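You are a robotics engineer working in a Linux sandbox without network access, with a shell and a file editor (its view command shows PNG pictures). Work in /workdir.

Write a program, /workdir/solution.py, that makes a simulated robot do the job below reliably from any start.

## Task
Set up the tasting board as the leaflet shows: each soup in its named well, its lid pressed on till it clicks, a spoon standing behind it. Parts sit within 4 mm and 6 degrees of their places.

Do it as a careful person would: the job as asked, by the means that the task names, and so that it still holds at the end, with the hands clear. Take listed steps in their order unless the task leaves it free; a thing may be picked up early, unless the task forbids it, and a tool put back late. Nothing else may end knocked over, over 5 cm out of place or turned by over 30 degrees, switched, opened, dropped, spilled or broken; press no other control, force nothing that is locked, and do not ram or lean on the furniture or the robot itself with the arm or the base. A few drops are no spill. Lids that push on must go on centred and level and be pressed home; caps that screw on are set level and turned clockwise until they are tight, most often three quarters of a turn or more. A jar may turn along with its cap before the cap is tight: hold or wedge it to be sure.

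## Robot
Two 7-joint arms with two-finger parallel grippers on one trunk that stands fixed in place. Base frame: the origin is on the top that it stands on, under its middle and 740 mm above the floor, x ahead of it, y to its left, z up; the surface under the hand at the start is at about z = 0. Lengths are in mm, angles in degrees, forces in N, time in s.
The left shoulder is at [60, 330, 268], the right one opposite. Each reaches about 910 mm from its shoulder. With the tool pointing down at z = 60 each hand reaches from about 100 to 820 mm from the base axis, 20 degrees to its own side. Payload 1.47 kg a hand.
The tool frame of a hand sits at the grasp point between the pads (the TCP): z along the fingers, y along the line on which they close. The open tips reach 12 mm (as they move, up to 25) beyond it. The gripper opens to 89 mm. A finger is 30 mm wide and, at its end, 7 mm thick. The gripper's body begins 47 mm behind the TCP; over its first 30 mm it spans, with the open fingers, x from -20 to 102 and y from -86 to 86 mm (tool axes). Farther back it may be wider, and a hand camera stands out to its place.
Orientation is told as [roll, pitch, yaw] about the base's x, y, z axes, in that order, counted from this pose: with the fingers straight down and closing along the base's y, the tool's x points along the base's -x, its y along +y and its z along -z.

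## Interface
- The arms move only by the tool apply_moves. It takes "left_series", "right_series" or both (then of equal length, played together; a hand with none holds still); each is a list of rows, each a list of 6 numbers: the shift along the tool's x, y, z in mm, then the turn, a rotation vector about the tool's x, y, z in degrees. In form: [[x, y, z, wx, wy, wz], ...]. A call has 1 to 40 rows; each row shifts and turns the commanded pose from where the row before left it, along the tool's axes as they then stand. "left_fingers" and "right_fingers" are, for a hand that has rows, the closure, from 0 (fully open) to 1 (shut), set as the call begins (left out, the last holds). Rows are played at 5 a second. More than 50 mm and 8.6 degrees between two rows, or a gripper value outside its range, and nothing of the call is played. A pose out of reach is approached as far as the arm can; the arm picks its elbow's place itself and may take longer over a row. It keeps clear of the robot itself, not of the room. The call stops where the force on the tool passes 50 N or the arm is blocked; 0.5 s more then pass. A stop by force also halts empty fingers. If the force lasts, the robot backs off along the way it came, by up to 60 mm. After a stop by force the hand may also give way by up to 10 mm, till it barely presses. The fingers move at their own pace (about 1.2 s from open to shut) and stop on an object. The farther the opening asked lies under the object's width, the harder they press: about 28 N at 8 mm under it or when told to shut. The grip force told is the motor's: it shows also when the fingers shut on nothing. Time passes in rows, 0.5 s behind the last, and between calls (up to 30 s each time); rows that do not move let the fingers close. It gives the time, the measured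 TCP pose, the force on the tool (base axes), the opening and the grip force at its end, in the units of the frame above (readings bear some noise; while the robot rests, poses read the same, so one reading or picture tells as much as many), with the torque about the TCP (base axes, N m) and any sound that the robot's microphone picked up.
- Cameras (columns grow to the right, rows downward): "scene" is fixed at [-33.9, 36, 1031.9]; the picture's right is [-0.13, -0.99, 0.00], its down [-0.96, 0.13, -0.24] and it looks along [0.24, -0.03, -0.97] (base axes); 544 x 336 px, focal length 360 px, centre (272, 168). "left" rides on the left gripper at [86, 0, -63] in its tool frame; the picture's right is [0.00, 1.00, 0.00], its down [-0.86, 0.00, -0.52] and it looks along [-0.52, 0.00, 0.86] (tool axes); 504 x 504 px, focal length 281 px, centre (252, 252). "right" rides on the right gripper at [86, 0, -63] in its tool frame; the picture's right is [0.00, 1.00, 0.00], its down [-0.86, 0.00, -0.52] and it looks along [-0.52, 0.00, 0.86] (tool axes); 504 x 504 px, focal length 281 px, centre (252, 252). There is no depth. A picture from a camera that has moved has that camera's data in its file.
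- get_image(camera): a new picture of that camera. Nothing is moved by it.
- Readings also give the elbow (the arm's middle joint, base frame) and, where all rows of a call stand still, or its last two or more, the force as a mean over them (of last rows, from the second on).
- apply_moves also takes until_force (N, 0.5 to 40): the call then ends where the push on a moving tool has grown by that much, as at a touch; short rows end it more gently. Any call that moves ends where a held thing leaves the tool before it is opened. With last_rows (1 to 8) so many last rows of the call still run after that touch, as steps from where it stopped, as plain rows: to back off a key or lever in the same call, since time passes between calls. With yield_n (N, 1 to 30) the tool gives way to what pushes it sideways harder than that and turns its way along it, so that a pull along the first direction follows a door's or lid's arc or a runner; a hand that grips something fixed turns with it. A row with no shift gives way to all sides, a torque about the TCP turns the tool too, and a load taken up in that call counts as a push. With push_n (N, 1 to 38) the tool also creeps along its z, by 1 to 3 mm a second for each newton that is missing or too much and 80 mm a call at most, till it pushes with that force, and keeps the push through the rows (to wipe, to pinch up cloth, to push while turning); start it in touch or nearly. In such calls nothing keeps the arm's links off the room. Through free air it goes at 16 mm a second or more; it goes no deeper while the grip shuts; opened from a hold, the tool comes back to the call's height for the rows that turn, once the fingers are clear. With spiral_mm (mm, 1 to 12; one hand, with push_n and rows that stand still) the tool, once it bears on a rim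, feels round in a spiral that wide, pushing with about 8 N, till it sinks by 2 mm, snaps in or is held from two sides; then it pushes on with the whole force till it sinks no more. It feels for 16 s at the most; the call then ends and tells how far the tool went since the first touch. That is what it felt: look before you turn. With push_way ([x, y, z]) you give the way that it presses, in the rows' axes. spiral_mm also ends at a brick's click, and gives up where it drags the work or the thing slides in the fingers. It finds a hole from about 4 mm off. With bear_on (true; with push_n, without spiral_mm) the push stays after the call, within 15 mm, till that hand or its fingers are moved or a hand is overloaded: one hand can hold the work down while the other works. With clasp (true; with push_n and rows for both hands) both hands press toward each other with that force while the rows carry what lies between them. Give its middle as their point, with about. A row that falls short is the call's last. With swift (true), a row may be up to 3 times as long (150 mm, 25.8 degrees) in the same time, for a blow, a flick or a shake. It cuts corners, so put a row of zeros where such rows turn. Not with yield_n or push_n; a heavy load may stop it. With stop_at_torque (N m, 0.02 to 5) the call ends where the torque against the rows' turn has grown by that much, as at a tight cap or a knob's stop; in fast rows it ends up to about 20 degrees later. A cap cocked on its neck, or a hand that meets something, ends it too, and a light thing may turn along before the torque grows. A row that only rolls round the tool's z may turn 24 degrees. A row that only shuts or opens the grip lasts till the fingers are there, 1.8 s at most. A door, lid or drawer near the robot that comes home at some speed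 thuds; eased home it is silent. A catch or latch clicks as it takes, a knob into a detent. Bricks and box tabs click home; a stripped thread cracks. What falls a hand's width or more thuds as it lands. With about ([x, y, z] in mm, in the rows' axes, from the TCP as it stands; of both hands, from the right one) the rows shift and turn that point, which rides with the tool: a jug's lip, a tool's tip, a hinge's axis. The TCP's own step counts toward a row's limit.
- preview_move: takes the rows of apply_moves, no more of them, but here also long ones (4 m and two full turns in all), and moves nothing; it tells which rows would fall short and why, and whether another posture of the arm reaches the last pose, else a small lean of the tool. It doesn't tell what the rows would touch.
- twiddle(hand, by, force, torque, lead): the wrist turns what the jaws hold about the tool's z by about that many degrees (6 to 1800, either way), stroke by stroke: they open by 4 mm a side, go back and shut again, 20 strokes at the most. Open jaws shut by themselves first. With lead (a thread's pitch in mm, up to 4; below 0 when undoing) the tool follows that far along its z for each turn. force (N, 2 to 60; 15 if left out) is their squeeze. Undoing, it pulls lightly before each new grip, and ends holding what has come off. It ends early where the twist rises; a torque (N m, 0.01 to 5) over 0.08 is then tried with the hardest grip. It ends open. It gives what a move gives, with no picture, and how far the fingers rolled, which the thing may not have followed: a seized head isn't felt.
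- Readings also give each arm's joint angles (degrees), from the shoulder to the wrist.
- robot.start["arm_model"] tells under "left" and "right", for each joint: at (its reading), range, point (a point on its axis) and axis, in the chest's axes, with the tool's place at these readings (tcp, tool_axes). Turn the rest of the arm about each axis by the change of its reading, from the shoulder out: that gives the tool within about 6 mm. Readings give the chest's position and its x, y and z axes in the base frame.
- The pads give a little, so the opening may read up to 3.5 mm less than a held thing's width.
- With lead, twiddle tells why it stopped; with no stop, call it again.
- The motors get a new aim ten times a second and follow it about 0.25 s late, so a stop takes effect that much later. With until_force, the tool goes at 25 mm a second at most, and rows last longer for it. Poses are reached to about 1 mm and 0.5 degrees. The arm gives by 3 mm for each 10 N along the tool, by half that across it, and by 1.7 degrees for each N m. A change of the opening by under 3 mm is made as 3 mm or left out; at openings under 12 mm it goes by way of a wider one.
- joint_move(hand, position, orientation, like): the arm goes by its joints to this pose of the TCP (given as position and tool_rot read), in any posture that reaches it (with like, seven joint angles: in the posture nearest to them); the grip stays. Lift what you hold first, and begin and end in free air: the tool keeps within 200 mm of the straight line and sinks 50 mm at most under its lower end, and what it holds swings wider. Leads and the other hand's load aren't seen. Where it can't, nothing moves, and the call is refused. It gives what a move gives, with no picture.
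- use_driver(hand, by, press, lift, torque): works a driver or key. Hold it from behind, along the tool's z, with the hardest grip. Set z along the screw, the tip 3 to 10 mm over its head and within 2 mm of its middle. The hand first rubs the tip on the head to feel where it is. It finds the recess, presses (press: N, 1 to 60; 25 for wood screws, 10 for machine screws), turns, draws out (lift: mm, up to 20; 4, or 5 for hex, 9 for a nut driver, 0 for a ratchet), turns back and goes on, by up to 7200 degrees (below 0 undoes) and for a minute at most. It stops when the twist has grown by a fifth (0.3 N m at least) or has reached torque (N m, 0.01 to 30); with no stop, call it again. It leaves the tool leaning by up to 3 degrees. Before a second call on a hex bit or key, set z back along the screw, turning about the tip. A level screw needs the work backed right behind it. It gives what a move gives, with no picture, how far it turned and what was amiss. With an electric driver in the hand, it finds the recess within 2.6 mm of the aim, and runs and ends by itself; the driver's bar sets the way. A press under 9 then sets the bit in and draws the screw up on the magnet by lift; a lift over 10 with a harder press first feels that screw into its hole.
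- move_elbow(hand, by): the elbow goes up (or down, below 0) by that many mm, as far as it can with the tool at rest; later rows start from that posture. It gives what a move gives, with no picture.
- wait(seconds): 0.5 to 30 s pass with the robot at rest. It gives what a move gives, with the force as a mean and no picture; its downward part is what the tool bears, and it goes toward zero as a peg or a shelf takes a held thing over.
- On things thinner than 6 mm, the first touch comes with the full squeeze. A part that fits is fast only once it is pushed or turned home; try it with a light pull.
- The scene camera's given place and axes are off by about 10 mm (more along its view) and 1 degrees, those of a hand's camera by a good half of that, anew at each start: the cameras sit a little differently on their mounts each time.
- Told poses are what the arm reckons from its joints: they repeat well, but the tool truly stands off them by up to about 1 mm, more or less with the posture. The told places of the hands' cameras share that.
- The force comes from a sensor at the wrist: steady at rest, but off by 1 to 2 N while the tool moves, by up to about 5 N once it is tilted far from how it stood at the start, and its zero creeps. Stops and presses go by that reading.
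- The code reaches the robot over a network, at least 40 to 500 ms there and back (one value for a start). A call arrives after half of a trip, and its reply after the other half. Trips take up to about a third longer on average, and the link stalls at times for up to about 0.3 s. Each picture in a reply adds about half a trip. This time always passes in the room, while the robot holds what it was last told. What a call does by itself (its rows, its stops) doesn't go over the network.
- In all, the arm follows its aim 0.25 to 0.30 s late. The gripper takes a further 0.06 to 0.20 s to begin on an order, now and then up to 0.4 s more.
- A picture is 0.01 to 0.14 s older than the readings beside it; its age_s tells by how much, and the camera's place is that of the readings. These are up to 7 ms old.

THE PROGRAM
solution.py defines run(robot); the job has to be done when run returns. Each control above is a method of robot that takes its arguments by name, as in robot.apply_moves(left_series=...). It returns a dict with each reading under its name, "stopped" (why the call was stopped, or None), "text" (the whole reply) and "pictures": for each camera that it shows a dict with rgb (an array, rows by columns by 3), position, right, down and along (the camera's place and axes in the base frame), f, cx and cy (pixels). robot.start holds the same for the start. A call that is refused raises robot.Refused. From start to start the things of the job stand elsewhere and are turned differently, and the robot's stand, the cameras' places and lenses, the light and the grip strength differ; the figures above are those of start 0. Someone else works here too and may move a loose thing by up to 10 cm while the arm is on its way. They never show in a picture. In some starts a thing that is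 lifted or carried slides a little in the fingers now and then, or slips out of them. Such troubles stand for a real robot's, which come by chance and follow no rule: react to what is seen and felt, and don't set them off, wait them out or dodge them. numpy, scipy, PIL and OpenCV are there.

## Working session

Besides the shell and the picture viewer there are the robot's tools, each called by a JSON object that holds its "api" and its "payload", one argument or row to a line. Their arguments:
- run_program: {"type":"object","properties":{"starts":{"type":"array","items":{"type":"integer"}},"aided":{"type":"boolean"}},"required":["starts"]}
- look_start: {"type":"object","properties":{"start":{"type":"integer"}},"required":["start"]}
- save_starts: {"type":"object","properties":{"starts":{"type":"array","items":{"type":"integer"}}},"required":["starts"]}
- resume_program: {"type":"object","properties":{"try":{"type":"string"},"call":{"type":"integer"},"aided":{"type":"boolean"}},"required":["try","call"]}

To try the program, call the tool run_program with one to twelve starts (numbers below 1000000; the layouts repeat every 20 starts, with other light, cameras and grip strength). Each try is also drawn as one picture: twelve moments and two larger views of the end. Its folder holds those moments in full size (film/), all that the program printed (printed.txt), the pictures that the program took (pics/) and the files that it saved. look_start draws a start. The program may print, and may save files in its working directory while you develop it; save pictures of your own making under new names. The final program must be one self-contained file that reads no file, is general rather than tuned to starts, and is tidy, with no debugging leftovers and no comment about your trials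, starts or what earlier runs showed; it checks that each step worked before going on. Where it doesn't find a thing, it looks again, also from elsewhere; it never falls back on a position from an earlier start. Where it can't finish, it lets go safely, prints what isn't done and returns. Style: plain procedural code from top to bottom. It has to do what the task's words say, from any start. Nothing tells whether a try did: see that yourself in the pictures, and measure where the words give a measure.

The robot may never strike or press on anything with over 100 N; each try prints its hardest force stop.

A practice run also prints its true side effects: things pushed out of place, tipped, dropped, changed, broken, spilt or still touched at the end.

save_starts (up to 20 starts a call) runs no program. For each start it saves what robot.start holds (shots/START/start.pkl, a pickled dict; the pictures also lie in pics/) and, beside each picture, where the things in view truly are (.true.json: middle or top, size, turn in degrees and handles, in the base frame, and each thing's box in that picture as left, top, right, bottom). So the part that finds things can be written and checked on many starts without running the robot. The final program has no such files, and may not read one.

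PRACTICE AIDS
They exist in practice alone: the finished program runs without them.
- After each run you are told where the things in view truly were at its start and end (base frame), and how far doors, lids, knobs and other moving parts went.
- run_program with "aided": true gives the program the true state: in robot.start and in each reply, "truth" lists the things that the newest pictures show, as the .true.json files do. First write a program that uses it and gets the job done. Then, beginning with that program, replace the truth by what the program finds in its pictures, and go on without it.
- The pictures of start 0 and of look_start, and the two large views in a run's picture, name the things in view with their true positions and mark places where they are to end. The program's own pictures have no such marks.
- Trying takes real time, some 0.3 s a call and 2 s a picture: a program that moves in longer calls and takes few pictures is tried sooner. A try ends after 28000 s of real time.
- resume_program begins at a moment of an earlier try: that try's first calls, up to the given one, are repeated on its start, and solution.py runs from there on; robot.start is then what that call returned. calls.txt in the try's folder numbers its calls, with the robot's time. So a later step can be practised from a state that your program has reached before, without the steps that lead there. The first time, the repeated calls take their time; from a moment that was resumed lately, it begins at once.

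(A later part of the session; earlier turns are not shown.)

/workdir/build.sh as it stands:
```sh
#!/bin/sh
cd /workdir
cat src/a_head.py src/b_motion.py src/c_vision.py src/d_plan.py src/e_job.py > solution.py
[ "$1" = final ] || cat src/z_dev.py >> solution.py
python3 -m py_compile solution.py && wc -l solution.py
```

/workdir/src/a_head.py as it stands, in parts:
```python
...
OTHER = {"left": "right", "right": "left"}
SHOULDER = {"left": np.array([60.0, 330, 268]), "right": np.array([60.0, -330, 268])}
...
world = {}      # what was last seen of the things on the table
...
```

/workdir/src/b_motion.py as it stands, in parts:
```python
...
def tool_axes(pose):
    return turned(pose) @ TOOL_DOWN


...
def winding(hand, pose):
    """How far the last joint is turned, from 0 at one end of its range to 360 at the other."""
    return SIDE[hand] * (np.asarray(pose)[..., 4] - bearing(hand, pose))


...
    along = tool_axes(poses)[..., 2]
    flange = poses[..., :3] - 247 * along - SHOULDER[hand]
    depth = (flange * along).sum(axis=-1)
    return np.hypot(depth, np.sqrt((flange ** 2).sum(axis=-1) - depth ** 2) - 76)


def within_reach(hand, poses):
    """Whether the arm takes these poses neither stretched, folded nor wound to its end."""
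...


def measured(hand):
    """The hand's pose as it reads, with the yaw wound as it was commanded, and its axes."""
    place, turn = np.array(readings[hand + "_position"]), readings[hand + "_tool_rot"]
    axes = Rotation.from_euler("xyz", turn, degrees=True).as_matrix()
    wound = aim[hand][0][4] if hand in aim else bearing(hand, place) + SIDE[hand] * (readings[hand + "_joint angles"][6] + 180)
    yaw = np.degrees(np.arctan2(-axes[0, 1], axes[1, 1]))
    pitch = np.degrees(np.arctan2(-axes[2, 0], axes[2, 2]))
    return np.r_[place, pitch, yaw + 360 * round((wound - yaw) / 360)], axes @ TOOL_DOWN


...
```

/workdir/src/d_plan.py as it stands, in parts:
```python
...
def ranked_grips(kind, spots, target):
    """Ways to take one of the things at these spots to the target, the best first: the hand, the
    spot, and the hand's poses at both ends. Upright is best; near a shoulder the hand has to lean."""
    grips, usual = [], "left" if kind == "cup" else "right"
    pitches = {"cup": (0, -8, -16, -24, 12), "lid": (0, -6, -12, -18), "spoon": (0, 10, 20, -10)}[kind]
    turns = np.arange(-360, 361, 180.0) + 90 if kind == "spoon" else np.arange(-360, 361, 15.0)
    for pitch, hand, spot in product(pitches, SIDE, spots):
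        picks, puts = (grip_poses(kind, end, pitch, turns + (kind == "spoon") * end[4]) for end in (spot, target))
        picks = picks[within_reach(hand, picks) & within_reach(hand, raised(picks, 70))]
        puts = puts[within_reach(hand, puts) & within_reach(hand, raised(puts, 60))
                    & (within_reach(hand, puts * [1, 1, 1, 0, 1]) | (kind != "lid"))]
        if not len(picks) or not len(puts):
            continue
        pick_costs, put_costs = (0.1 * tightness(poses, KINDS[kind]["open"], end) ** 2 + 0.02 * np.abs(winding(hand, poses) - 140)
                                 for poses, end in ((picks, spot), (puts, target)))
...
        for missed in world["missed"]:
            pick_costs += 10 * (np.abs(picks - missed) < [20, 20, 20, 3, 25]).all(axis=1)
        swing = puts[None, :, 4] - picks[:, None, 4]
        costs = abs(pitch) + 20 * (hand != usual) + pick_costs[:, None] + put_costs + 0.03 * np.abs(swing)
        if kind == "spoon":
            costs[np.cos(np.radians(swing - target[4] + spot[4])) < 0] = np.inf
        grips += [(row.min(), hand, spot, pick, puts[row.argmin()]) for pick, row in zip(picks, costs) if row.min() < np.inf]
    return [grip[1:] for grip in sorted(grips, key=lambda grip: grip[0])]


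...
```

```bash
cd /workdir && cat src/e_job.py; cat tmp/nt.sh tmp/lg.sh; cat tmp/off.py
```

```text
# ---------------------------------------------------------------- getting to know the table

def read_labels(view):
    """Sets the camera's white from the label strip and reads which soup each well is for."""
    margins = [(x, y, 0.4) for x in (-56.7, -31.3) for y in range(-150, 151, 10)]
    paper = colour_at(view, placed(world["board"], margins))
    bars = [colour_at(view, placed(world["board"], [(-36.5, y + along, 0.4) for along in range(-30, 31, 5)])) for y in WELL_YS]
    if paper is not None:
        white[view["hand"]] = paper
        soups = [soup_of(view, bar, 0.7 * paper) for bar in bars if bar is not None]
        if len(set(soups)) == len(WELL_YS):
            world["soups"] = dict(zip(WELL_YS, soups))


def meet_board(robot, hand):
    """Finds the board from above, and learns from closer views how the hand's camera sits."""
    side = SIDE[hand]
    for x, y in ((370, 50), (340, -90), (340, 190), (280, 50)):
        pose = np.array([x, y, 310, 0, 0.0])
        pose[4] = side * max(0, 45 - winding(hand, pose))
        travel(robot, hand, pose, 310)
        wide = look(robot, hand)
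        board = find_board(wide, pose, 260, "bare board")
        if board is not None:
            break
    else:
        raise Stuck("the board is nowhere to be seen")
    if "board" not in world:
        world["middle"] = board[:2]
    matches = [(wide, match_edges(wide, "bare board", board, 2))]
    world["board"] = calibrate(hand, matches, board)
    for wound in (50, 130, 210, 90, 170, 250):
        yaw = bearing(hand, world["board"]) + side * wound
        pose = np.r_[on_board(-30, side * 20, 0)[:2] + 40 * turned([0, 0, 0, 0, yaw])[:2, 0], 140, 0, yaw]
        travel(robot, hand, pose, 140)
        view = look(robot, hand)
        board = find_board(view, world["board"], 30, "bare board")
        if board is not None:
            matches.append((view, match_edges(view, "bare board", board, 2)))
            world["board"] = calibrate(hand, matches, board)
        if len(matches) == 4:
            break
    else:
        raise Stuck("the board cannot be made out from close by")
    for view, _ in matches[::-1]:
        read_labels(view)
    for pose, _ in search(wide, "leaflet", on_board(130, 0, 0), 90, np.arange(-16, 17, 2.0), 3, 6, least=0.9)[:1]:
        world["leaflet"] = pose


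def survey(robot, hand, enough, least=1):
    """Looks over the hand's side of the table from one place after another, till enough is known."""
    side, (x, y) = SIDE[hand], world["middle"]
    spots = [(340, 60, 300, 150), (380, 200, 300, 90), (350, 340, 300, 140), (x + 40, 280, 280, 50),
             (x, 60, 280, 20), (290, -40, 250, 190), (290, 180, 220, 200), (330, 380, 220, 90)]
    for count, (ahead, aside, height, yaw) in enumerate(spots, 1):
        pose = np.array([ahead, y + side * aside, height, 0, side * yaw])
        if not within_reach(hand, pose):
            continue
        travel(robot, hand, pose, 200, width=FULL_WIDTH)
        view = look(robot, hand)
        notice(view, pose, 380)
        if hand == "right" and world["block"] is None:
            world["block"] = find_block(view, pose, 330)
        if count >= least and enough():
            return True
    return False


def spots_of(kind, y):
    """Where the things lie that could serve the well at y."""
    if kind == "cup":
        return [cup for soup, cup in world["cups"].items() if soup == world["soups"][y]]
    if kind == "lid":
        return [lid for lid in world["lids"] if over_board(lid)] or world["lids"]
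    return [] if world["block"] is None else [in_block(place) for place in world["spoons"]]


def remember(kind, y, spot):
    if kind == "cup":
        world["cups"][world["soups"][y]] = spot
    elif kind == "lid":
        world["lids"].append(spot)


def forget(kind, spot):
    if kind == "cup":
        world["cups"] = {soup: cup for soup, cup in world["cups"].items() if gap(cup, spot) > 25}
    elif kind == "lid":
        world["lids"] = [lid for lid in world["lids"] if gap(lid, spot) > 25]
    else:
        world["spoons"] = [y for y in world["spoons"] if gap(in_block(y), spot) > 15]


# ---------------------------------------------------------------- fetching

def sight(view, kind, spot, y):
    """The exact pose of the thing expected at the spot, or None if it isn't there."""
    if kind == "spoon":
        place = min(BLOCK_YS, key=lambda place: gap(in_block(place), spot))
        block, share = fit(view, "block", world["block"], (4, 4, 2, 0, 2), (9, 5, 3, 2))
        world["block"] = at_height(block, BLOCK_TOP) if share > 0.6 else find_block(view, spot, 200)
        return raised(in_block(place), block[2] - BLOCK_TOP) if share > 0.6 else None
    pose, share = best_fit(view, kind, spot, NEARBY, (3, 3, 1.5, 0, 0))
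    there = share > 0.55 and (kind == "lid" or soup_in(view, pose) == world["soups"][y])
    if not there:
        forget(kind, spot)
    notice(view, spot, 240)
    return pose if there else None


def holds(hand, kind):
    return KINDS[kind]["shut"] + 2 < readings[hand + "_gripper_width"] < KINDS[kind]["width"] + 4


def fetch(robot, kind, y):
    """Picks up a thing for the well at y. Returns the hand, its pose for setting the thing
    down and the thing's marked point in tool axes, or None if it has to be tried again."""
    size = KINDS[kind]
    for hand in ("left", "right") if kind == "cup" else ("right", "left"):
        if not spots_of(kind, y):
            survey(robot, hand, lambda: spots_of(kind, y))
    if not spots_of(kind, y):
        raise Stuck(f"no {kind} can be found")
    hand, spot, pick, put = choose_grip(robot, kind, spots_of(kind, y), target_of(kind, y))
    if travel(robot, hand, raised(pick, 55), 150, width=size["open"]):
        world["missed"].append(pick)
        return None
    for height in (55, 35):
        if height < 55:
            move(robot, hand, [raised(pick, height)], 10)
        seen = sight(look(robot, hand), kind, spot, y)
        if seen is None:
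            return None
        spot, pick = seen, grip_poses(kind, seen, pick[3], [pick[4] + (seen[4] - spot[4]) * (kind == "spoon")])[0]
    lower(robot, hand, pick, 4)
    grip, axes = measured(hand)
    if grip[2] < pick[2] + 4:
        set_fingers(robot, hand, size["shut"])
    if not holds(hand, kind):
        world["missed"].append(pick)
        set_fingers(robot, hand, size["open"])
        rise(robot, hand, pick[2] + 55)
        return None
    forget(kind, spot)
    return hand, put, (spot[:3] - grip[:3]) @ axes * [1, 0, 1]


# ---------------------------------------------------------------- carrying

def pose_for(point, held, put):
    """The hand's pose, turned as put, that brings the held thing's marked point to a point."""
    return np.r_[point[:3] - tool_axes(put) @ held, put[3:]]


def carry(robot, hand, kind, held, end):
    """Takes the held thing to the end pose; tells whether it is still in the hand."""
    ways = (way for way in low_ways(hand, kind, held, end)[:6] if can_follow(robot, hand, np.vstack([way[:-1:3], end])))
    way = next(ways, None) if gap(aim[hand][0], end) > 25 else [at_height(aim[hand][0], end[2]), end]
    stopped = way is None or move(robot, hand, way[:1], 12) or move(robot, hand, way[1:])
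    if stopped and holds(hand, kind):
        travel(robot, hand, end, end[2] + 40, 20)
    return holds(hand, kind)


def see_held(view, kind, held, put):
    """Where the held cup or lid now sits in the fingers, and the hand's pose that levels it.
    None if it can't be made out. What it covers in the picture is masked."""
    size, (pose, axes) = KINDS[kind], measured(view["hand"])
    expected = np.r_[pose[:3] + axes @ held, pose[3] - put[3], pose[4]]
    slides = [(0, 0, -down) for down in (0, 4, 8, 12)]
    thing, share = best_fit(view, "cup" if kind == "cup" else "held lid", expected, slides, (3, 2, 3, 5, 0), (7, 4, 3, 2))
    note("held", kind, (thing[:3] - expected[:3]) @ axes, thing[3], share)
    if share < 0.5:
        return None
    foot = 19 if kind == "cup" else size["radius"] + 1
    hide(view, placed(thing, np.array(circle(size["radius"] + 1, 24, 1) + circle(foot, 24, 1, z=-size["depth"]))[:, :3]))
    return (thing[:3] - pose[:3]) @ axes, np.r_[put[:3], pose[3] - thing[3] if abs(thing[3]) > 2 else put[3], put[4]]


def put_aside(robot, hand, kind, held, put):
    """Sets the held thing down on the bare table."""
    spot = free_spot(hand)
    down = pose_for(raised(spot, KINDS[kind]["depth"]), held, put)
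    if carry(robot, hand, kind, held, raised(down, CARRY_HEIGHT)):
        lower(robot, hand, raised(down, -5), 3)
    set_fingers(robot, hand, KINDS[kind]["open"])
    rise(robot, hand, aim[hand][0][2] + 60)


def deliver(robot, hand, kind, y, put, held):
    """Carries the held thing to its place and sets it there; tells whether it sits as it should."""
    mark, height = {"cup": ("well", BOARD_TOP), "lid": ("cup", KINDS["cup"]["to"]), "spoon": ("hole", BOARD_TOP)}[kind]
    for _ in range(3):
        if not carry(robot, hand, kind, held, pose_for(raised(target_of(kind, y), 38), held, put)):
            return False
        view = look(robot, hand)
        if kind != "spoon":
            seen = see_held(view, kind, held, put)
            if seen is None:
                break
            held, put = seen
        place, share = best_fit(view, mark, at_height(target_of(kind, y), height), NEARBY, (3, 3, 1.5 * (kind != "spoon"), 0, 0))
        note("mark", place - at_height(target_of(kind, y), height), share)
        if share > 0.45:
            return {"cup": set_cup, "lid": set_lid, "spoon": set_spoon}[kind](robot, hand, y, put, held, place)
        rise(robot, hand, 220, 20)
        board = find_board(look(robot, hand), world["board"], 150)
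        if board is not None:
            put[4] += board[4] - world["board"][4]
            world["board"] = at_height(board, BOARD_TOP)
    put_aside(robot, hand, kind, held, put)
    return False


# ---------------------------------------------------------------- setting down

def set_cup(robot, hand, y, put, held, well):
    rim = raised(well, KINDS["cup"]["to"] - BOARD_TOP)
    seat = pose_for(rim, held, put)
    move(robot, hand, [raised(seat, 24)], 10)
    lower(robot, hand, raised(seat, -6), 3)
    note("seat", measured(hand)[0] - seat)
    set_fingers(robot, hand, 64)
    rise(robot, hand, seat[2] + 55)
    view = look(robot, hand)
    cup, share = best_fit(view, "cup", rim, NEARBY, (3, 3, 3, 0, 0))
    note("cup", cup - rim, share)
    return share > 0.55 and gap(cup, rim) < 3 and cup[2] < rim[2] + 5 and soup_in(view, cup) == world["soups"][y]


def set_lid(robot, hand, y, put, held, cup):
    """Lays the lid on the cup, sees that it is centred, and presses on its flange till it clicks."""
    told, flange = len(replies), raised(cup, KINDS["lid"]["to"] - KINDS["cup"]["to"])
    seat = pose_for(flange, held, put)
    move(robot, hand, [raised(seat, 20)], 10)
    lower(robot, hand, raised(seat, -6), 3)
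    note("seat", measured(hand)[0] - seat)
    set_fingers(robot, hand, 44)
    rise(robot, hand, seat[2] + 25)
    move(robot, hand, [np.r_[flange[:2], flange[2] + 60, 0, put[4]]], 20)
    lid, share = best_fit(look(robot, hand), "lid", flange, NEARBY, (3, 3, 3, 0, 0))
    note("lid", lid - flange, share)
    if share < 0.55 or gap(lid, flange) > 2.5 or lid[2] > flange[2] + 3.5:
        return False
    over = np.r_[lid[:3], 0, put[4]]
    move(robot, hand, [raised(over, 42)], 10)
    lower(robot, hand, raised(over, 18), 4)
    note("touch", measured(hand)[0] - over)
    touch = aim[hand][0]
    for force in (12, 20, 27, 33, 38):
        move(robot, hand, [touch], rest=5, push_n=force)
        if clicked(told):
            break
    rise(robot, hand, touch[2] + 30, 15)
    aim[hand] = measured(hand)
    return clicked(told)


def clicked(since):
    sounds = [line for text in replies[since:] for line in text.splitlines() if line.startswith("heard")]
    return any("snap" in sound or "click" in sound for sound in sounds)


def set_spoon(robot, hand, y, put, held, hole):
    """Rests the spoon's end on the board beside the hole, where the picture shows exactly how far
    apart the two are, and then lowers it in."""
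    beside = placed(hole, [-9, 0, 0])
    for _ in range(4):
        rest = pose_for(beside, held, put)
        move(robot, hand, [raised(rest, 12)], 10)
        if not lower(robot, hand, raised(rest, -8), 2.5, 2) or not holds(hand, "spoon"):
            break
        view, (touch, axes) = look(robot, hand), measured(hand)
        tip, tip_share = best_fit(view, "tip", np.r_[(touch[:3] + axes @ held)[:2], BOARD_TOP, 0, touch[4]], NEARBY, (4, 3, 0, 0, 0))
        hole, share = best_fit(view, "hole", hole, NEARBY, (3, 3, 0, 0, 0))
        note("tip", (tip[:3] - touch[:3]) @ axes - held, tip_share, "hole", hole[:2] - tip[:2], share)
        if tip_share > 0.5:
            held = (tip[:3] - touch[:3]) @ axes
        entry = pose_for(hole, held, put)
        move(robot, hand, [raised(aim[hand][0], 4), raised(entry, 4)], 4)
        lower(robot, hand, raised(entry, 1.5), 2.5)
        lower(robot, hand, raised(entry, -18), 2.5, 2)
        note("seat", measured(hand)[0] - entry)
        if measured(hand)[0][2] < entry[2] - 6:
            set_fingers(robot, hand, 26)
            rise(robot, hand, entry[2] + 42)
            view = look(robot, hand)
            return values_at(view["orange"], project(view, hole[:3] + np.outer(range(4, 16, 2), [0, 0, 1]))).mean() > 15
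        rise(robot, hand, entry[2] + 10)
    if holds(hand, "spoon"):
        put_aside(robot, hand, "spoon", held, put)
    return False


def straighten(robot, y):
    """A spoon can lean in its hole. Fingers that close round its bowl without gripping it tip it
    back upright, first along the board and then across. Tells whether it stands straight."""
    bowl = raised(target_of("spoon", y), BOWL_MIDDLE + 10)
    hand, facing = best_turn(bowl, (0, 180), 46)
    for count in range(5):
        travel(robot, hand, np.r_[bowl[:2] + 15 * turned(facing)[:2, 0], 150, facing[3:]], 150, width=46)
        seen = lean_of(look(robot, hand), y, facing[4])
        note("lean", seen and seen[0] - bowl, seen and seen[1])
        if seen is None:
            return False
        foot, lean = seen
        across, along = abs(lean[0]), abs(lean[1])
        if along < 3.5 and across < 5 or count == 4:
            return np.hypot(across, along) < 6.5
        if along >= 3.5:
            turn, wide, narrow = facing, 46, 21
        else:
            turn, wide, narrow = best_turn(bowl, (90, 270), 36, [hand])[1], 36, 9
        around = np.r_[foot[:2], turn[2:]]
        travel(robot, hand, raised(around, 36), 150, width=wide)
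        lower(robot, hand, around, 3)
        move(robot, hand, [aim[hand][0]], width=narrow + 8)
        move(robot, hand, [aim[hand][0]], width=narrow, rest=5)
        set_fingers(robot, hand, wide)
        rise(robot, hand, 150)


def best_turn(spot, turns, width, hands=("right", "left")):
    """A hand, and its pose at the spot with one of these turns from the spot's yaw, that has most room."""
    choices = []
    for hand, pitch in product(hands, (0, 8, 16)):
        poses = np.array([[*spot[:3], pitch, spot[4] + turn + full] for turn in turns for full in (-720, -360, 0, 360)])
        poses = poses[within_reach(hand, poses) & within_reach(hand, raised(poses, 55))]
        if len(poses):
            costs = 0.1 * tightness(poses, width, spot) ** 2 + pitch + 20 * hands.index(hand) + 0.01 * np.abs(poses[:, 4] - aim[hand][0][4])
            choices.append((costs.min(), hand, poses[costs.argmin()]))
    if not choices:
        raise Stuck("no hand gets there")
    return min(choices, key=lambda choice: choice[0])[1:]


def serve(robot, kind, y):
    """Brings one thing to its place at the well at y, trying again where a step fails."""
    for _ in range(8):
        fetched = fetch(robot, kind, y)
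        if fetched is None:
            continue
        hand = fetched[0]
        if deliver(robot, hand, kind, y, *fetched[1:]):
            world["done"].append((kind, y))
            return
        look(robot, hand)
        set_fingers(robot, hand, KINDS[kind]["open"])
        rise(robot, hand, aim[hand][0][2] + 50)
        look(robot, hand)
        rise(robot, hand, 220)
        set_fingers(robot, hand, FULL_WIDTH)
        look(robot, hand)
        note("DROP", kind, [(t["name"], t["centre"], t["tilt"], t["yaw"]) for t in DEV["truth"] if gap(t["centre"], aim[hand][0]) < 120])
        if kind == "spoon":
            return
    raise Stuck(f"the {kind} would not go into its place")


def run(robot):
    readings.update(robot.start)
    world.update(middle=np.array([370.0, 0]), cups={}, lids=[], block=None, spoons=list(BLOCK_YS), done=[], missed=[])
    for hand in SIDE:
        aim[hand], mount[hand], white[hand] = measured(hand), np.zeros(6), np.full(3, 220.0)
    meet_board(robot, "right")
    survey(robot, "right", lambda: len(world["lids"]) >= 4 and world["block"] is not None, least=2)
    meet_board(robot, "left")
    survey(robot, "left", lambda: len(world["cups"]) >= 4, least=2)
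    for kind, y in product(KINDS, WELL_YS):
        try:
            if kind != "lid" or ("cup", y) in world["done"]:
                serve(robot, kind, y)
        except Stuck as why:
            note("STUCK", why)
    for y in WELL_YS:
        if ("spoon", y) in world["done"]:
            note("STRAIGHT", y, straighten(robot, y))
    for hand in SIDE:
        park(robot, hand)
#!/bin/sh
# notes of a run, one line per serve
awk '/^== (serve|straighten)/{printf "\n%s:", substr($0,4)} /# (choose_grip|sight|mount)/{ if ($0 ~ /None/) printf " UNSEEN"; next} /^   # /{printf " |%s", substr($0,5)} /PREVIEW/{printf " PV"} /stopped|out of reach|Traceback|Error/{ if ($0 !~ /left the tool/ || $0 ~ /thud/) {n=split($0,a," t "); printf " !!%s", substr(a[n],1,110)} else printf " (left)"} /heard/{ if ($0 ~ /snap/) printf " SNAP"; else printf " HEARD"}' $1/log.txt | sed 's/np.float64//g; s/array//g; s/  */ /g; s/\[ /[/g; s/ 0\. 0\. *\]/]/g' | cut -c1-${2:-420}
echo
#!/bin/sh
# lg.sh run from to : compact log excerpt
awk -v a="$2" -v b="$3" 'index($0,a){p=1} index($0,b)&&p&&!index($0,a){exit} p' $1/log.txt | sed 's/np.float64//g; s/ q \[[^]]*\]//; s/ apply//; s/array//g; s/  */ /g; s/; the commanded pose is now the measured one//; s/_fingers//' | cut -c1-${4:-200}
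import pickle,glob,time,numpy as np,cv2
np.set_printoptions(precision=2,suppress=True,linewidth=170)
for f in ('a_head','b_motion','c_vision'): exec(compile(open(f'/workdir/src/{f}.py').read(),f,'exec'))
for _h in SIDE: mount[_h]=np.zeros(6);white[_h]=np.ones(3)*220
def lv(f):
    d=pickle.load(open(f,'rb'));h='left' if f.split('/')[-1][0]=='l' else 'right'
    readings.update(d['r']);mount.update(d.get('mount',{}));white.update(d.get('white',{}));world.update(d.get('world',{}));v=make_view(h,d['pic']);v['truth']=d.get('truth');return v
def truth(run):
    T={}
    for f in glob.glob(run+'/*.pkl'):
        for t in pickle.load(open(f,'rb'))['truth'] or []: T[(t['name'],tuple(t['centre']))]=t
    return list(T.values())
RUNS=[r for r in sorted(glob.glob('/workdir/runs/009_*')) if not r.endswith('25')]+['/workdir/runs/008_start15']
def draw(v,items,f=None):
    im=v['rgb'].copy();im[v['free']==0]=im[v['free']==0]*.6+[60,0,60];im=np.ascontiguousarray(im.astype(np.uint8)[...,::-1])
    for name,pose in items:
        for p in project(v,placed(pose,OUTLINES[name][1][:,:3])): cv2.circle(im,(int(round(p[0])),int(round(p[1]))),1,(0,255,255),-1)
    return im[::-1,::-1]
def sheet(ims,cols,f='/workdir/tmp/a.png',sc=1):
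    ims=[cv2.resize(i,None,fx=sc,fy=sc,interpolation=cv2.INTER_AREA) for i in ims]
    while len(ims)%cols: ims.append(ims[0]*0)
    cv2.imwrite(f,np.vstack([np.hstack(ims[r:r+cols]) for r in range(0,len(ims),cols)]))
```

```bash
cd /workdir && python3 - <<'E'
import re
p='src/b_motion.py';s=open(p).read()
old=s[s.index('def within_reach'):s.index('def measured')]
new='''def arm_span(hand, poses):
    """About how far the wrist stands from the shoulder at these poses."""
    along = tool_axes(poses)[..., 2]
    flange = poses[..., :3] - 247 * along - SHOULDER[hand]
    depth = (flange * along).sum(axis=-1)
    return np.hypot(depth, np.sqrt((flange ** 2).sum(axis=-1) - depth ** 2) - 76)


def within_reach(hand, poses):
    """Whether the arm takes these poses neither stretched, folded nor wound to its end."""
    flange = poses[..., :3] - 247 * tool_axes(poses)[..., 2]
    apart, span = np.linalg.norm((flange - SHOULDER[OTHER[hand]])[..., :2], axis=-1), arm_span(hand, poses)
    return (span > 100) & (span < 630) & (apart > 230) & (np.abs(winding(hand, poses) - 180) < 148)


'''
s=s.replace(old,new);open(p,'w').write(s)
p='src/d_plan.py';s=open(p).read()
s=s.replace('''        for missed in world["missed"]:''','''        pick_costs += 0.5 * np.maximum(150 - arm_span(hand, picks), 0)
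        for missed in world["missed"]:''')
open(p,'w').write(s)
E
./build.sh
```

```text
1067 solution.py
```

{"api": "run_program", "payload": {
  "starts": [3,9,10,13,17,6],
  "aided": true
}}

```text
start 3: the program ran to its end; ended at 561 s after 383 calls; force stops 0; side effects: none; picture: runs/015_start3/film.png
truly, at the start (base frame, mm): tomato soup sample middle [228.0, 227.0, 23.0], turned -166.0 degrees; split pea soup sample middle [287.0, 447.0, 23.0], turned 64.0 degrees; corn soup sample middle [116.0, 27.0, 23.0], turned -105.0 degrees; black bean soup sample middle [403.0, 298.0, 23.0], turned 107.0 degrees; tasting spoon middle [393.0, -218.0, 52.0], turned -84.0 degrees; tasting spoon middle [397.0, -262.0, 52.0], turned -84.0 degrees; tasting spoon middle [402.0, -305.0, 52.0], turned -84.0 degrees; tasting spoon middle [406.0, -349.0, 52.0], turned -84.0 degrees; dome lid middle [144.0, -143.0, 9.0], turned 76.0 degrees; dome lid middle [109.0, -225.0, 9.0], turned 81.0 degrees; dome lid middle [289.0, -231.0, 9.0], turned 83.0 degrees; dome lid middle [269.0, -349.0, 9.0], turned 65.0 degrees; spoon block middle [399.0, -283.0, 11.0], turned -84.0 degrees; spoon carton middle [633.0, -308.0, 58.0], turned -88.0 degrees; leaflet middle [582.0, -6.0, 133.0], turned -89.0 degrees; spoon carton middle [627.0, -368.0, 58.0], turned -91.0 degrees
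truly, at the end (base frame, mm): tomato soup sample middle [318.0, 113.0, 32.0], turned -166.0 degrees; split pea soup sample middle [318.0, 33.0, 32.0], turned 65.0 degrees; corn soup sample middle [319.0, -47.0, 32.0], turned -179.0 degrees; black bean soup sample middle [318.0, -128.0, 32.0], turned 107.0 degrees; tasting spoon middle [368.0, 114.0, 55.0], turned -91.0 degrees; tasting spoon middle [368.0, 32.0, 55.0], turned -91.0 degrees; tasting spoon middle [368.0, -46.0, 55.0], turned -91.0 degrees; tasting spoon middle [366.0, -127.0, 55.0], turned -91.0 degrees; dome lid middle [318.0, 33.0, 57.0], turned 76.0 degrees; dome lid middle [318.0, -127.0, 58.0], turned 82.0 degrees; dome lid middle [318.0, 113.0, 57.0], turned 81.0 degrees; dome lid middle [319.0, -47.0, 57.0], turned 85.0 degrees; spoon block middle [399.0, -283.0, 11.0], turned -84.0 degrees; napkin carton middle [627.0, 412.0, 58.0], turned -92.0 degrees; napkin carton middle [627.0, 352.0, 58.0], turned -88.0 degrees; spoon carton middle [627.0, -428.0, 58.0], turned -89.0 degrees
elbow 390 done 11

start 9: the program ran to its end; ended at 536 s after 360 calls; force stops 0; side effects: none; picture: runs/015_start9/film.png
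truly, at the start (base frame, mm): tomato soup sample middle [250.0, 74.0, 23.0], turned 83.0 degrees; split pea soup sample middle [501.0, 487.0, 23.0], turned 153.0 degrees; black bean soup sample middle [372.0, 348.0, 23.0], turned -134.0 degrees; tasting spoon middle [501.0, -119.0, 52.0], turned -100.0 degrees; tasting spoon middle [493.0, -163.0, 52.0], turned -100.0 degrees; tasting spoon middle [485.0, -206.0, 52.0], turned -100.0 degrees; tasting spoon middle [477.0, -249.0, 52.0], turned -100.0 degrees; dome lid middle [233.0, -72.0, 9.0], turned 118.0 degrees; dome lid middle [269.0, -194.0, 9.0], turned 92.0 degrees; dome lid middle [378.0, -144.0, 9.0], turned 97.0 degrees; dome lid middle [369.0, -272.0, 9.0], turned 75.0 degrees; spoon block middle [489.0, -184.0, 11.0], turned -100.0 degrees; tasting board middle [419.0, 92.0, 12.0], turned -90.0 degrees; leaflet middle [645.0, 105.0, 133.0], turned -91.0 degrees; spoon carton middle [733.0, -208.0, 58.0], turned -88.0 degrees; spoon carton middle [727.0, -268.0, 58.0], turned -91.0 degrees
truly, at the end (base frame, mm): tomato soup sample middle [418.0, 213.0, 32.0], turned 81.0 degrees; split pea soup sample middle [418.0, 133.0, 32.0], turned 153.0 degrees; corn soup sample middle [419.0, 53.0, 32.0], turned -144.0 degrees; black bean soup sample middle [419.0, -27.0, 32.0], turned -134.0 degrees; tasting spoon middle [468.0, 215.0, 55.0], turned -90.0 degrees; tasting spoon middle [464.0, 131.0, 55.0], turned -89.0 degrees; tasting spoon middle [469.0, 52.0, 55.0], turned -91.0 degrees; tasting spoon middle [468.0, -27.0, 55.0], turned -90.0 degrees; dome lid middle [418.0, 213.0, 57.0], turned 116.0 degrees; dome lid middle [418.0, 133.0, 57.0], turned 93.0 degrees; dome lid middle [419.0, 53.0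, 57.0], turned 102.0 degrees; dome lid middle [419.0, -27.0, 57.0], turned 71.0 degrees; spoon block middle [489.0, -184.0, 11.0], turned -100.0 degrees
elbow 377 done 12

start 10: the program ran to its end; ended at 587 s after 384 calls; force stops 0; side effects: none; picture: runs/015_start10/film.png
truly, at the start (base frame, mm): tomato soup sample middle [162.0, 59.0, 23.0], turned -99.0 degrees; split pea soup sample middle [366.0, 377.0, 23.0], turned 85.0 degrees; corn soup sample middle [130.0, 207.0, 23.0], turned -89.0 degrees; black bean soup sample middle [223.0, 299.0, 23.0], turned -40.0 degrees; tasting spoon middle [492.0, -234.0, 52.0], turned -80.0 degrees; tasting spoon middle [499.0, -277.0, 52.0], turned -80.0 degrees; tasting spoon middle [506.0, -321.0, 52.0], turned -80.0 degrees; tasting spoon middle [514.0, -364.0, 52.0], turned -80.0 degrees; dome lid middle [238.0, -239.0, 9.0], turned 112.0 degrees; dome lid middle [169.0, -329.0, 9.0], turned 103.0 degrees; dome lid middle [392.0, -260.0, 9.0], turned 77.0 degrees; dome lid middle [303.0, -373.0, 9.0], turned 58.0 degrees; leaflet middle [600.0, 21.0, 133.0], turned -88.0 degrees; tasting board middle [369.0, -8.0, 12.0], turned -90.0 degrees; napkin carton middle [683.0, 292.0, 58.0], turned -92.0 degrees; spoon block middle [503.0, -299.0, 11.0], turned -80.0 degrees
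truly, at the end (base frame, mm): tomato soup sample middle [368.0, 112.0, 32.0], turned -100.0 degrees; split pea soup sample middle [368.0, 33.0, 32.0], turned 86.0 degrees; corn soup sample middle [369.0, -47.0, 32.0], turned -88.0 degrees; black bean soup sample middle [369.0, -127.0, 32.0], turned -84.0 degrees; tasting spoon middle [417.0, 112.0, 55.0], turned -89.0 degrees; tasting spoon middle [418.0, 33.0, 55.0], turned -89.0 degrees; tasting spoon middle [414.0, -46.0, 55.0], turned -90.0 degrees; tasting spoon middle [417.0, -125.0, 55.0], turned -89.0 degrees; dome lid middle [369.0, -47.0, 57.0], turned 136.0 degrees; dome lid middle [369.0, -127.0, 57.0], turned 160.0 degrees; dome lid middle [368.0, 33.0, 57.0], turned 78.0 degrees; dome lid middle [368.0, 112.0, 57.0], turned 57.0 degrees; spoon block middle [503.0, -299.0, 11.0], turned -80.0 degrees; napkin carton middle [677.0, 412.0, 58.0], turned -92.0 degrees; spoon carton middle [677.0, -428.0, 58.0], turned -89.0 degrees; spoon carton middle [677.0, -368.0, 58.0], turned -91.0 degrees
elbow 450 done 12

start 13: the program ran to its end; ended at 737 s after 459 calls; force stops 0; side effects: none; picture: runs/015_start13/film.png
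truly, at the start (base frame, mm): tomato soup sample middle [261.0, 197.0, 23.0], turned 114.0 degrees; split pea soup sample middle [425.0, 493.0, 23.0], turned 21.0 degrees; corn soup sample middle [294.0, 441.0, 23.0], turned -63.0 degrees; tasting spoon middle [471.0, -29.0, 52.0], turned -89.0 degrees; tasting spoon middle [472.0, -73.0, 52.0], turned -89.0 degrees; tasting spoon middle [473.0, -117.0, 52.0], turned -89.0 degrees; tasting spoon middle [473.0, -161.0, 52.0], turned -89.0 degrees; dome lid middle [186.0, 47.0, 9.0], turned 89.0 degrees; dome lid middle [242.0, -156.0, 9.0], turned 92.0 degrees; dome lid middle [295.0, -33.0, 9.0], turned 120.0 degrees; dome lid middle [385.0, -87.0, 9.0], turned 94.0 degrees; leaflet middle [654.0, 187.0, 133.0], turned -84.0 degrees; tasting board middle [419.0, 192.0, 12.0], turned -90.0 degrees; spoon block middle [472.0, -95.0, 11.0], turned -89.0 degrees; napkin carton middle [733.0, 492.0, 58.0], turned -92.0 degrees; napkin carton middle [727.0, 552.0, 58.0], turned -88.0 degrees
truly, at the end (base frame, mm): tomato soup sample middle [418.0, 312.0, 32.0], turned 109.0 degrees; split pea soup sample middle [419.0, 232.0, 32.0], turned 16.0 degrees; corn soup sample middle [418.0, 153.0, 32.0], turned -63.0 degrees; black bean soup sample middle [418.0, 72.0, 32.0], turned -16.0 degrees; tasting spoon middle [468.0, 232.0, 55.0], turned -90.0 degrees; tasting spoon middle [469.0, 152.0, 55.0], turned -90.0 degrees; tasting spoon middle [464.0, 72.0, 55.0], turned -90.0 degrees; tasting spoon middle [466.0, 310.0, 55.0], turned -90.0 degrees; dome lid middle [418.0, 312.0, 57.0], turned 89.0 degrees; dome lid middle [419.0, 232.0, 57.0], turned 92.0 degrees; dome lid middle [418.0, 155.0, 64.0], turned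 121.0 degrees; dome lid middle [413.0, 115.0, 48.0], turned 31.0 degrees; spoon block middle [473.0, -95.0, 11.0], turned -89.0 degrees
elbow 305 done 10

start 17: the program ran to its end; ended at 484 s after 352 calls; force stops 0; side effects: pressed on wallx+ with the arm or base; picture: runs/015_start17/film.png
truly, at the start (base frame, mm): tomato soup sample middle [238.0, -45.0, 23.0], turned 85.0 degrees; split pea soup sample middle [411.0, 242.0, 23.0], turned 90.0 degrees; corn soup sample middle [178.0, 95.0, 23.0], turned 55.0 degrees; black bean soup sample middle [130.0, 224.0, 23.0], turned -91.0 degrees; tasting spoon middle [439.0, -267.0, 52.0], turned -86.0 degrees; tasting spoon middle [443.0, -311.0, 52.0], turned -86.0 degrees; tasting spoon middle [446.0, -355.0, 52.0], turned -86.0 degrees; tasting spoon middle [450.0, -399.0, 52.0], turned -86.0 degrees; dome lid middle [191.0, -242.0, 9.0], turned 89.0 degrees; dome lid middle [204.0, -349.0, 9.0], turned 126.0 degrees; dome lid middle [254.0, -142.0, 9.0], turned 101.0 degrees; dome lid middle [348.0, -302.0, 9.0], turned 87.0 degrees; leaflet middle [598.0, -11.0, 133.0], turned -90.0 degrees; tasting board middle [369.0, -8.0, 12.0], turned -90.0 degrees; spoon block middle [445.0, -333.0, 11.0], turned -86.0 degrees; napkin carton middle [683.0, 292.0, 58.0], turned -92.0 degrees
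truly, at the end (base frame, mm): tomato soup sample middle [368.0, 113.0, 32.0], turned 85.0 degrees; split pea soup sample middle [368.0, 33.0, 32.0], turned 91.0 degrees; corn soup sample middle [369.0, -48.0, 32.0], turned -38.0 degrees; black bean soup sample middle [368.0, -127.0, 32.0], turned -91.0 degrees; tasting spoon middle [419.0, -128.0, 55.0], turned -91.0 degrees; dome lid middle [369.0, -48.0, 57.0], turned 85.0 degrees; dome lid middle [368.0, -127.0, 57.0], turned -171.0 degrees; dome lid middle [368.0, 113.0, 57.0], turned 25.0 degrees; dome lid middle [368.0, 33.0, 57.0], turned 44.0 degrees; spoon block middle [445.0, -333.0, 11.0], turned -86.0 degrees; napkin carton middle [677.0, 412.0, 58.0], turned -92.0 degrees; spoon carton middle [677.0, -428.0, 58.0], turned -89.0 degrees; spoon carton middle [677.0, -368.0, 58.0], turned -91.0 degrees; napkin carton middle [677.0, 352.0, 58.0], turned -88.0 degrees; napkin carton middle [683.0, 472.0, 58.0], turned -88.0 degrees; spoon carton middle [683.0, -488.0, 58.0], turned -91.0 degrees
elbow 535 done 12

start 6: the program ran to its end; ended at 622 s after 365 calls; force stops 0; side effects: none; picture: runs/015_start6/film.png
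truly, at the start (base frame, mm): tomato soup sample middle [446.0, 307.0, 23.0], turned -106.0 degrees; corn soup sample middle [310.0, 271.0, 23.0], turned 78.0 degrees; black bean soup sample middle [523.0, 197.0, 23.0], turned -88.0 degrees; tasting spoon middle [529.0, -161.0, 52.0], turned -91.0 degrees; tasting spoon middle [529.0, -205.0, 52.0], turned -91.0 degrees; tasting spoon middle [528.0, -249.0, 52.0], turned -91.0 degrees; tasting spoon middle [527.0, -293.0, 52.0], turned -91.0 degrees; dome lid middle [244.0, -130.0, 9.0], turned 73.0 degrees; dome lid middle [188.0, -242.0, 9.0], turned -94.0 degrees; dome lid middle [393.0, -125.0, 9.0], turned 69.0 degrees; dome lid middle [365.0, -217.0, 9.0], turned 65.0 degrees; spoon block middle [528.0, -227.0, 11.0], turned -91.0 degrees; tasting board middle [419.0, 92.0, 12.0], turned -90.0 degrees; leaflet middle [674.0, 87.0, 133.0], turned -93.0 degrees; spoon carton middle [733.0, -208.0, 58.0], turned -88.0 degrees; spoon carton middle [727.0, -268.0, 58.0], turned -92.0 degrees
truly, at the end (base frame, mm): tomato soup sample middle [419.0, 213.0, 32.0], turned -105.0 degrees; split pea soup sample middle [419.0, 133.0, 32.0], turned 126.0 degrees; corn soup sample middle [418.0, 53.0, 32.0], turned 63.0 degrees; black bean soup sample middle [418.0, -28.0, 32.0], turned -119.0 degrees; tasting spoon middle [464.0, 212.0, 55.0], turned -89.0 degrees; tasting spoon middle [468.0, 133.0, 55.0], turned -90.0 degrees; tasting spoon middle [467.0, 54.0, 55.0], turned -90.0 degrees; tasting spoon middle [468.0, -28.0, 55.0], turned -90.0 degrees; dome lid middle [419.0, 213.0, 57.0], turned 72.0 degrees; dome lid middle [418.0, -28.0, 57.0], turned -91.0 degrees; dome lid middle [418.0, 53.0, 57.0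], turned 69.0 degrees; dome lid middle [419.0, 133.0, 57.0], turned 66.0 degrees; spoon block middle [528.0, -227.0, 11.0], turned -91.0 degrees
elbow 361 done 12
```

```bash
cd /workdir && for s in 3 13; do echo "### $s"; sh tmp/nt.sh runs/015_start$s 330; done
```

```text
### 3

serve cup 120: | held cup [0.2 0.1 0.2] -0.03 0.88 | mark [0.6 -0.4 -0.2] 1.0 | seat [-0.1 -0.3 0.3 -0. 0. ] | cup [-0.5 0.1 1.1] 0.84
serve cup 40: | held cup [0.1 0.2 -0.2] -0.11 0.76 | mark [-0.1 -0.2 -0.3] 1.0 | seat [-0.3 -0.3 1.5 -0. 0. ] | cup [-0.2 -0.5 1.] 0.81
serve cup -40: | held cup [-0.8 -0.3 0.4] -0.34 1.0 | mark [-0.3 -0.4 0.3] 1.0 | seat [-0.2 0. 0.5 -0.1 -0.1] | cup [-0.2 -0.3 1.4] 0.77
serve cup -120: | held cup [0.8 0.3 -0.2] 0.14 0.67 | mark [-1.4 -0.1 -0.5] 1.0 | seat [0.7 -0.7 1.5 -0. -0.2] | cup [0.2 -0.2 1.4] 0.83
serve lid 120: | held lid [-0.1 0.2 1.2] 0.67 0.91 | mark [-0.5 -0.2 0.1] 0.94 | seat [0. -0. -1.6 -0. -0.3] | lid [-0.2 -0.8 -0.5] 0.92 | touch [1.1 0.4 23.6 -0.1 -0.4] SNAP
serve lid 40: | held lid [-0.2 -0. -0.5] -2.33 0.78 | mark [-1.6 0.4 0.] 0.89 | seat [0.4 0. -0.4 -0. 0.1] | lid [0.4 -0.9 -0.7] 0.92 | touch [-0.2 0.7 23.5 -0.1 0.1] SNAP (left)
serve lid -40: | held lid [-0.7 0.7 1.9] 0.03 0.82 | mark [-1.3 0. -0.3] 0.88 | seat [0.6 0.2 -1.6 -0.2 -0.6] | lid [0.4 -1. -0.1] 0.81 | touch [-0.2 0.2 23.4 -0. -0.6] SNAP
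serve lid -120: | held lid [-1. 0.3 1.5] 0.32 0.8 | mark [0.5 -0. 2.6] 0.81 | seat [-0.2 -0.1 1.8 0.2 -0.1] | lid [-0.1 -3.2 -1.2] 0.81 | DROP lid [('corn soup sample', [319.0, -47.0, 32.0], 0, -179.0), ('black bean soup sample', [318.0, -128.0, 32.0], 0, 107.0), ('tasting spoon', [393.0, -218.0, 52.0], 0, -84.0), ('dome lid', [
serve spoon 120: | mark [-0.3 -0.7 0.] 1.0 | tip [-1.3 0.1 -3.8] 1.0 hole [9. 1.7] 1.0 | seat [0.5 0.1 -13.9 -0.2 -0. ]
serve spoon 40: | mark [-0.7 -0.5 0.] 1.0 | tip [-1.3 -0.1 -1.9] 1.0 hole [9.2 1.7] 1.0 | seat [0.4 0.1 -13.9 0.2 -0. ]
serve spoon -40: | mark [-1.4 -0.8 0.] 1.0 | tip [-2.7 0.1 -1.3] 1.0 hole [9.2 3.8] 1.0 | seat [0.1 0.5 -14. -0.2 -0. ]
serve spoon -120: | mark [-1.7 -1. 0.] 1.0 | tip [-2.4 -0. -0.2] 1.0 hole [8.9 2.1] 1.0 | seat [0.4 0.4 -0.1 0.1 0.1] | tip [0.2 -0. -0.1] 1.0 hole [9.4 -0.8] 1.0 | seat [0.1 0.2 -14. 0.1 0.1]
straighten 120: | lean [-3.1 -0.4 -72.4] [2. 2.4 0. ] | STRAIGHT 120 True
straighten 40: | lean [-3.8 -0.4 -72.4] [2.5 4.7 0. ] | lean [-3.8 -1.5 -72.4] [2.7 0.1 0. ] | STRAIGHT 40 True
straighten -40: | lean [-2.4 0.9 -72.4] [-0.3 1.9 0. ] | STRAIGHT -40 True
straighten -120: | lean [3.1 1.5 -72.4] [-5.5 1.9 0. ] | lean [-4.2 0. -72.4] [6.2 3.6 0. ] | lean [-4.2 -0.7 -72.4] [6.3 -0.4 0. ] | lean [-4.6 -0.7 -72.4] [-2.3 0.3 0. ] | STRAIGHT -120 True

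### 13

serve cup 120: | held cup [0.1 0.8 -0.3] 0.08 0.7 | mark [0.1 -0.4 0.2] 1.0 | seat [0.2 -0.6 6.3 -0. -0. ] | cup [-0.2 0.3 -0.2] 0.78
serve cup 40: | held cup [2.9 0.8 -1.7] 0.67 0.58 | mark [0. -0.1 0.3] 1.0 | seat [0.8 0.3 8.1 -0. -0. ] | cup [-0.1 -0.4 0.5] 0.8
serve cup -40: | held cup [0.9 0.7 -0.5] 0.28 0.67 | mark [0.1 0.1 0.1] 1.0 | seat [0.2 -0.7 0.7 -0. -0.1] | cup [-0. -0.2 1.1] 0.77
serve cup -120: | held cup [-0.2 0.8 0.4] 0.07 0.61 | mark [-0.2 0.4 0.4] 1.0 | seat [0.1 -0.7 0.6 0.1 -0.1] | cup [0.3 -0.2 0.4] 0.69
serve lid 120: (left) | DROP lid [('dome lid', [186.0, 47.0, 9.0], 0, 89.0), ('dome lid', [292.0, -3.0, 9.0], 0, 119.0)] | held lid [-0.7 0.4 2.2] 0.0 0.78 | mark [-0.5 0.3 0.3] 0.97 | seat [0.1 0.4 -2.2 -0.1 -0.1] | lid [0.1 -0. -0.5] 0.92 | touch [1.2 0.3 24.9 -0.1 -0.1] SNAP (left)
serve lid 40: | held lid [0.2 1. 0.4] -1.35 0.73 | mark [2. 0.7 0.3] 0.91 | seat [0.9 0.3 -0.6 0.2 -0.2] | lid [1. -0.1 -0.2] 0.98 | touch [0.2 0.7 25.5 0.2 -0.2] SNAP
serve lid -40: (left) | DROP lid [('black bean soup sample', [418.0, 72.0, 32.0], 0, -17.0), ('dome lid', [287.0, 25.0, 9.0], 0, 120.0)] (left) | DROP lid [('split pea soup sample', [418.0, 232.0, 32.0], 0, 16.0), ('corn soup sample', [418.0, 153.0, 32.0], 0, -63.0), ('black bean soup sample', [418.0, 72.0, 32.0], 0, -17.0), ('d
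serve lid -120: | STUCK no lid can be found
serve spoon 120: | mark [0.4 -0.2 0.] 1.0 | tip [-1.5 0.6 1.5] 0.85 hole [9.1 -1. ] 1.0 | seat [-0.2 -0.9 -14.1 -0.2 -0.4]
serve spoon 40: | mark [2.6 0.1 0.] 1.0 | tip [-1.1 -0.2 0.3] 1.0 hole [7.6 1.4] 1.0 | seat [0.2 -0.2 -14.3 -0.1 -0.1]
serve spoon -40: | mark [2.4 0. 0.] 1.0 | tip [-2.4 0.5 -0.3] 1.0 hole [7.9 2.2] 1.0 | seat [0.6 -0. -14.1 0.1 -0.2]
serve spoon -120: | mark [2.3 0.3 0.] 1.0 | tip [-1.7 0.7 0.1] 1.0 hole [6.9 2. ] 1.0 | seat [0.7 0.2 -0.6 -0.2 -0. ] | tip [-0.6 -0. -0.3] 1.0 hole [8.2 0.6] 1.0 | seat [1. -0.2 -14. -0.2 -0. ]
straighten 120: | lean [-3.8 -1.5 -72.4 0. 180. ] [-6. 2.4 0. ] | lean [1. -0.9 -72.4 0. 180. ] [3.1 3.2 0. ] | STRAIGHT 120 True
straighten 40: | lean [3. 0.4 -72.4 0. -180. ] [-1.1 0.1 0. ] | STRAIGHT 40 True
straighten -40: | lean [2.7 0.2 -72.4 0. -180. ] [-1.5 -0.1 0. ] | STRAIGHT -40 True
straighten -120: | lean [2.5 0.5 -72.4 0. -180. ] [-2.5 -3.7 0. ] | lean [2.2 0.1 -72.4 0. -180. ] [8.3 -1.7 0. ] | lean [2.4 0.2 -72.4 0. -180. ] [-1.5 -3.7 0. ] | lean [2.5 0.7 -72.4 0. -180. ] [-1.6 -4.8 0. ] | lean [2.2 0.2 -72.4 0. -180. ] [8.1 -0.8 0. ] | STRAIGHT -120 False
```

```bash
cd /workdir && for s in 9 10 17 6; do echo "### $s"; sh tmp/nt.sh runs/015_start$s 400 | grep -E 'straighten|!!|DROP|STUCK|UNSEEN'; done
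```

```text
### 9
straighten 120: | lean [0.5 -0.8 -72.4] [2.3 3.3 0. ] | STRAIGHT 120 True
straighten 40: | lean [0.3 -1.5 -72.4] [-3.7 -7.5 0. ] | lean [0.9 -2.5 -72.4] [-5.7 -6.9 0. ] | lean [0.3 -1.5 -72.4] [-8.1 -2.6 0. ] | lean [0.4 -1.8 -72.4] [-2.1 -7.3 0. ] | lean [0.6 -1.7 -72.4] [-8.3 -2.4 0. ] | STRAIGHT 40 False
straighten -40: | lean [0.3 -0.6 -72.4] [2.5 8.1 0. ] | lean [0.6 -1.4 -72.4] [2.2] | STRAIGHT -40 True
straighten -120: | lean [0. -0.6 -72.4] [1.8 0.1 0. ] | STRAIGHT -120 True
### 10
serve lid -120: !!286.6 ["right hand out of reach, approached as far as the arm can: row 1 (row 1: the arm would meet the robot' !!296.9 ["right hand out of reach, approached as far as the arm can: row 2 (row 2: the arm would meet the robot' | held lid [1.1 -1. 2.2] 4.1 0.78 | mark [-2. 1.9 0.6] 0.76 | seat [0.1 -0.3 -2.3 0. -0.1] | lid [-0. -1.5 -0.4] 0.92 | touch [0.6 0.6 24.9 -0.3 0. ] SNAP
straighten 120: | lean [-1.4 0.2 -72.4] [11.5 4.3 0. ] | lean [-1.2 0.3 -72.4] [11.5 1.7 0. ] | lean [-1.5 -0.2 -72.4] [1.1 4.9 0. ] | lean [-1.3 -0.4 -72.4] [1.4 -0. 0. ] | STRAIGHT 120 True
straighten 40: | lean [-1.9 0.4 -72.4] [1.3] | STRAIGHT 40 True
straighten -40: | lean [-2.4 0.4 -72.4] [-8. 3.1 0. ] | lean [-2.3 -0.1 -72.4] [-8.2 3.8 0. ] | lean [-2.2 -0.1 -72.4] [-8.1 2.5 0. ] | lean [-2.3 0.2 -72.4] [-8.1 3.8 0. ] | lean [-2.3 -0.1 -72.4] [-8.1 2.4 0. ] | STRAIGHT -40 False
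straighten -120: | lean [-5.2 1.7 -72.4 0. -180. ] [-3.2 -2.7 0. ] | STRAIGHT -120 True
### 17
serve cup -40: UNSEEN UNSEEN | held cup [-0.6 -0.3 -0. ] -0.16 0.73 | mark [1.3 0.1 1.] 1.0 | seat [0.5 -0.1 -0.2 -0. -0.1] | cup [0.5 0.1 0.2] 0.81
serve cup -120: !!127.5 ['the left forearm leant on something, up to 22 N', 'stopped in row 12 (left hand): the arm was blocked !!130.1 ['the left forearm leant on something, up to 54 N', 'hardest press of base, trunk or arm so far: 53 N', !!133.4 ['the left forearm leant on something, up to 55 N', 'hardest press of base, trunk or arm so far: 53 N', !!137.8 ['the left forearm leant on something, u
straighten 120: | lean [-1. -0.7 -72.4] [2.6 5.2 0. ] | lean [-0.9 -2.3 -72.4] [1.3 -1.5 0. ] | STRAIGHT 120 True
straighten 40: | lean [-0.7 -1.1 -72.4] [-3. 1.1 0. ] | STRAIGHT 40 True
straighten -40: | lean [0.4 -1.5 -72.4] [2. 0.4 0. ] | STRAIGHT -40 True
straighten -120: | lean [2.4 -0.5 -72.4 0. -180. ] [7.9 -3.4 0. ] | lean [2.7 -0.4 -72.4 0. -180. ] [-1.2 -3.8 0. ] | lean [2.7 -1.4 -72.4 0. -180. ] [-1.4 -0.5 0. ] | STRAIGHT -120 True
### 6
straighten 120: | lean [-5.6 -5. -72.4] [10. -1.4 0. ] | lean [4.9 -1.2 -72.4] [-12.4 -5. 0. ] | lean [0.3 1.1 -72.4] [-8.1 -2.5 0. ] | lean [0.1 1.2 -72.4] [-0.5 -7.6 0. ] | lean [0.3 2.1 -72.4] [-8. -0.6 0. ] | STRAIGHT 120 False
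straighten 40: | lean [-0.1 1. -72.4] [1.3 -5. 0. ] | lean [-0.3 1.5 -72.4] [1.3 0.7 0. ] | STRAIGHT 40 True
straighten -40: | lean [-0.4 2.2 -72.4] [0.8 2.7 0. ] | STRAIGHT -40 True
straighten -120: | lean [-0.3 2.6 -72.4] [0.8 4.2 0. ] | lean [-0.7 2.3 -72.4] [-1.5 7.5 0. ] | lean [-0.8 0.7 -72.4] [1.5 0.2 0. ] | STRAIGHT -120 True
```

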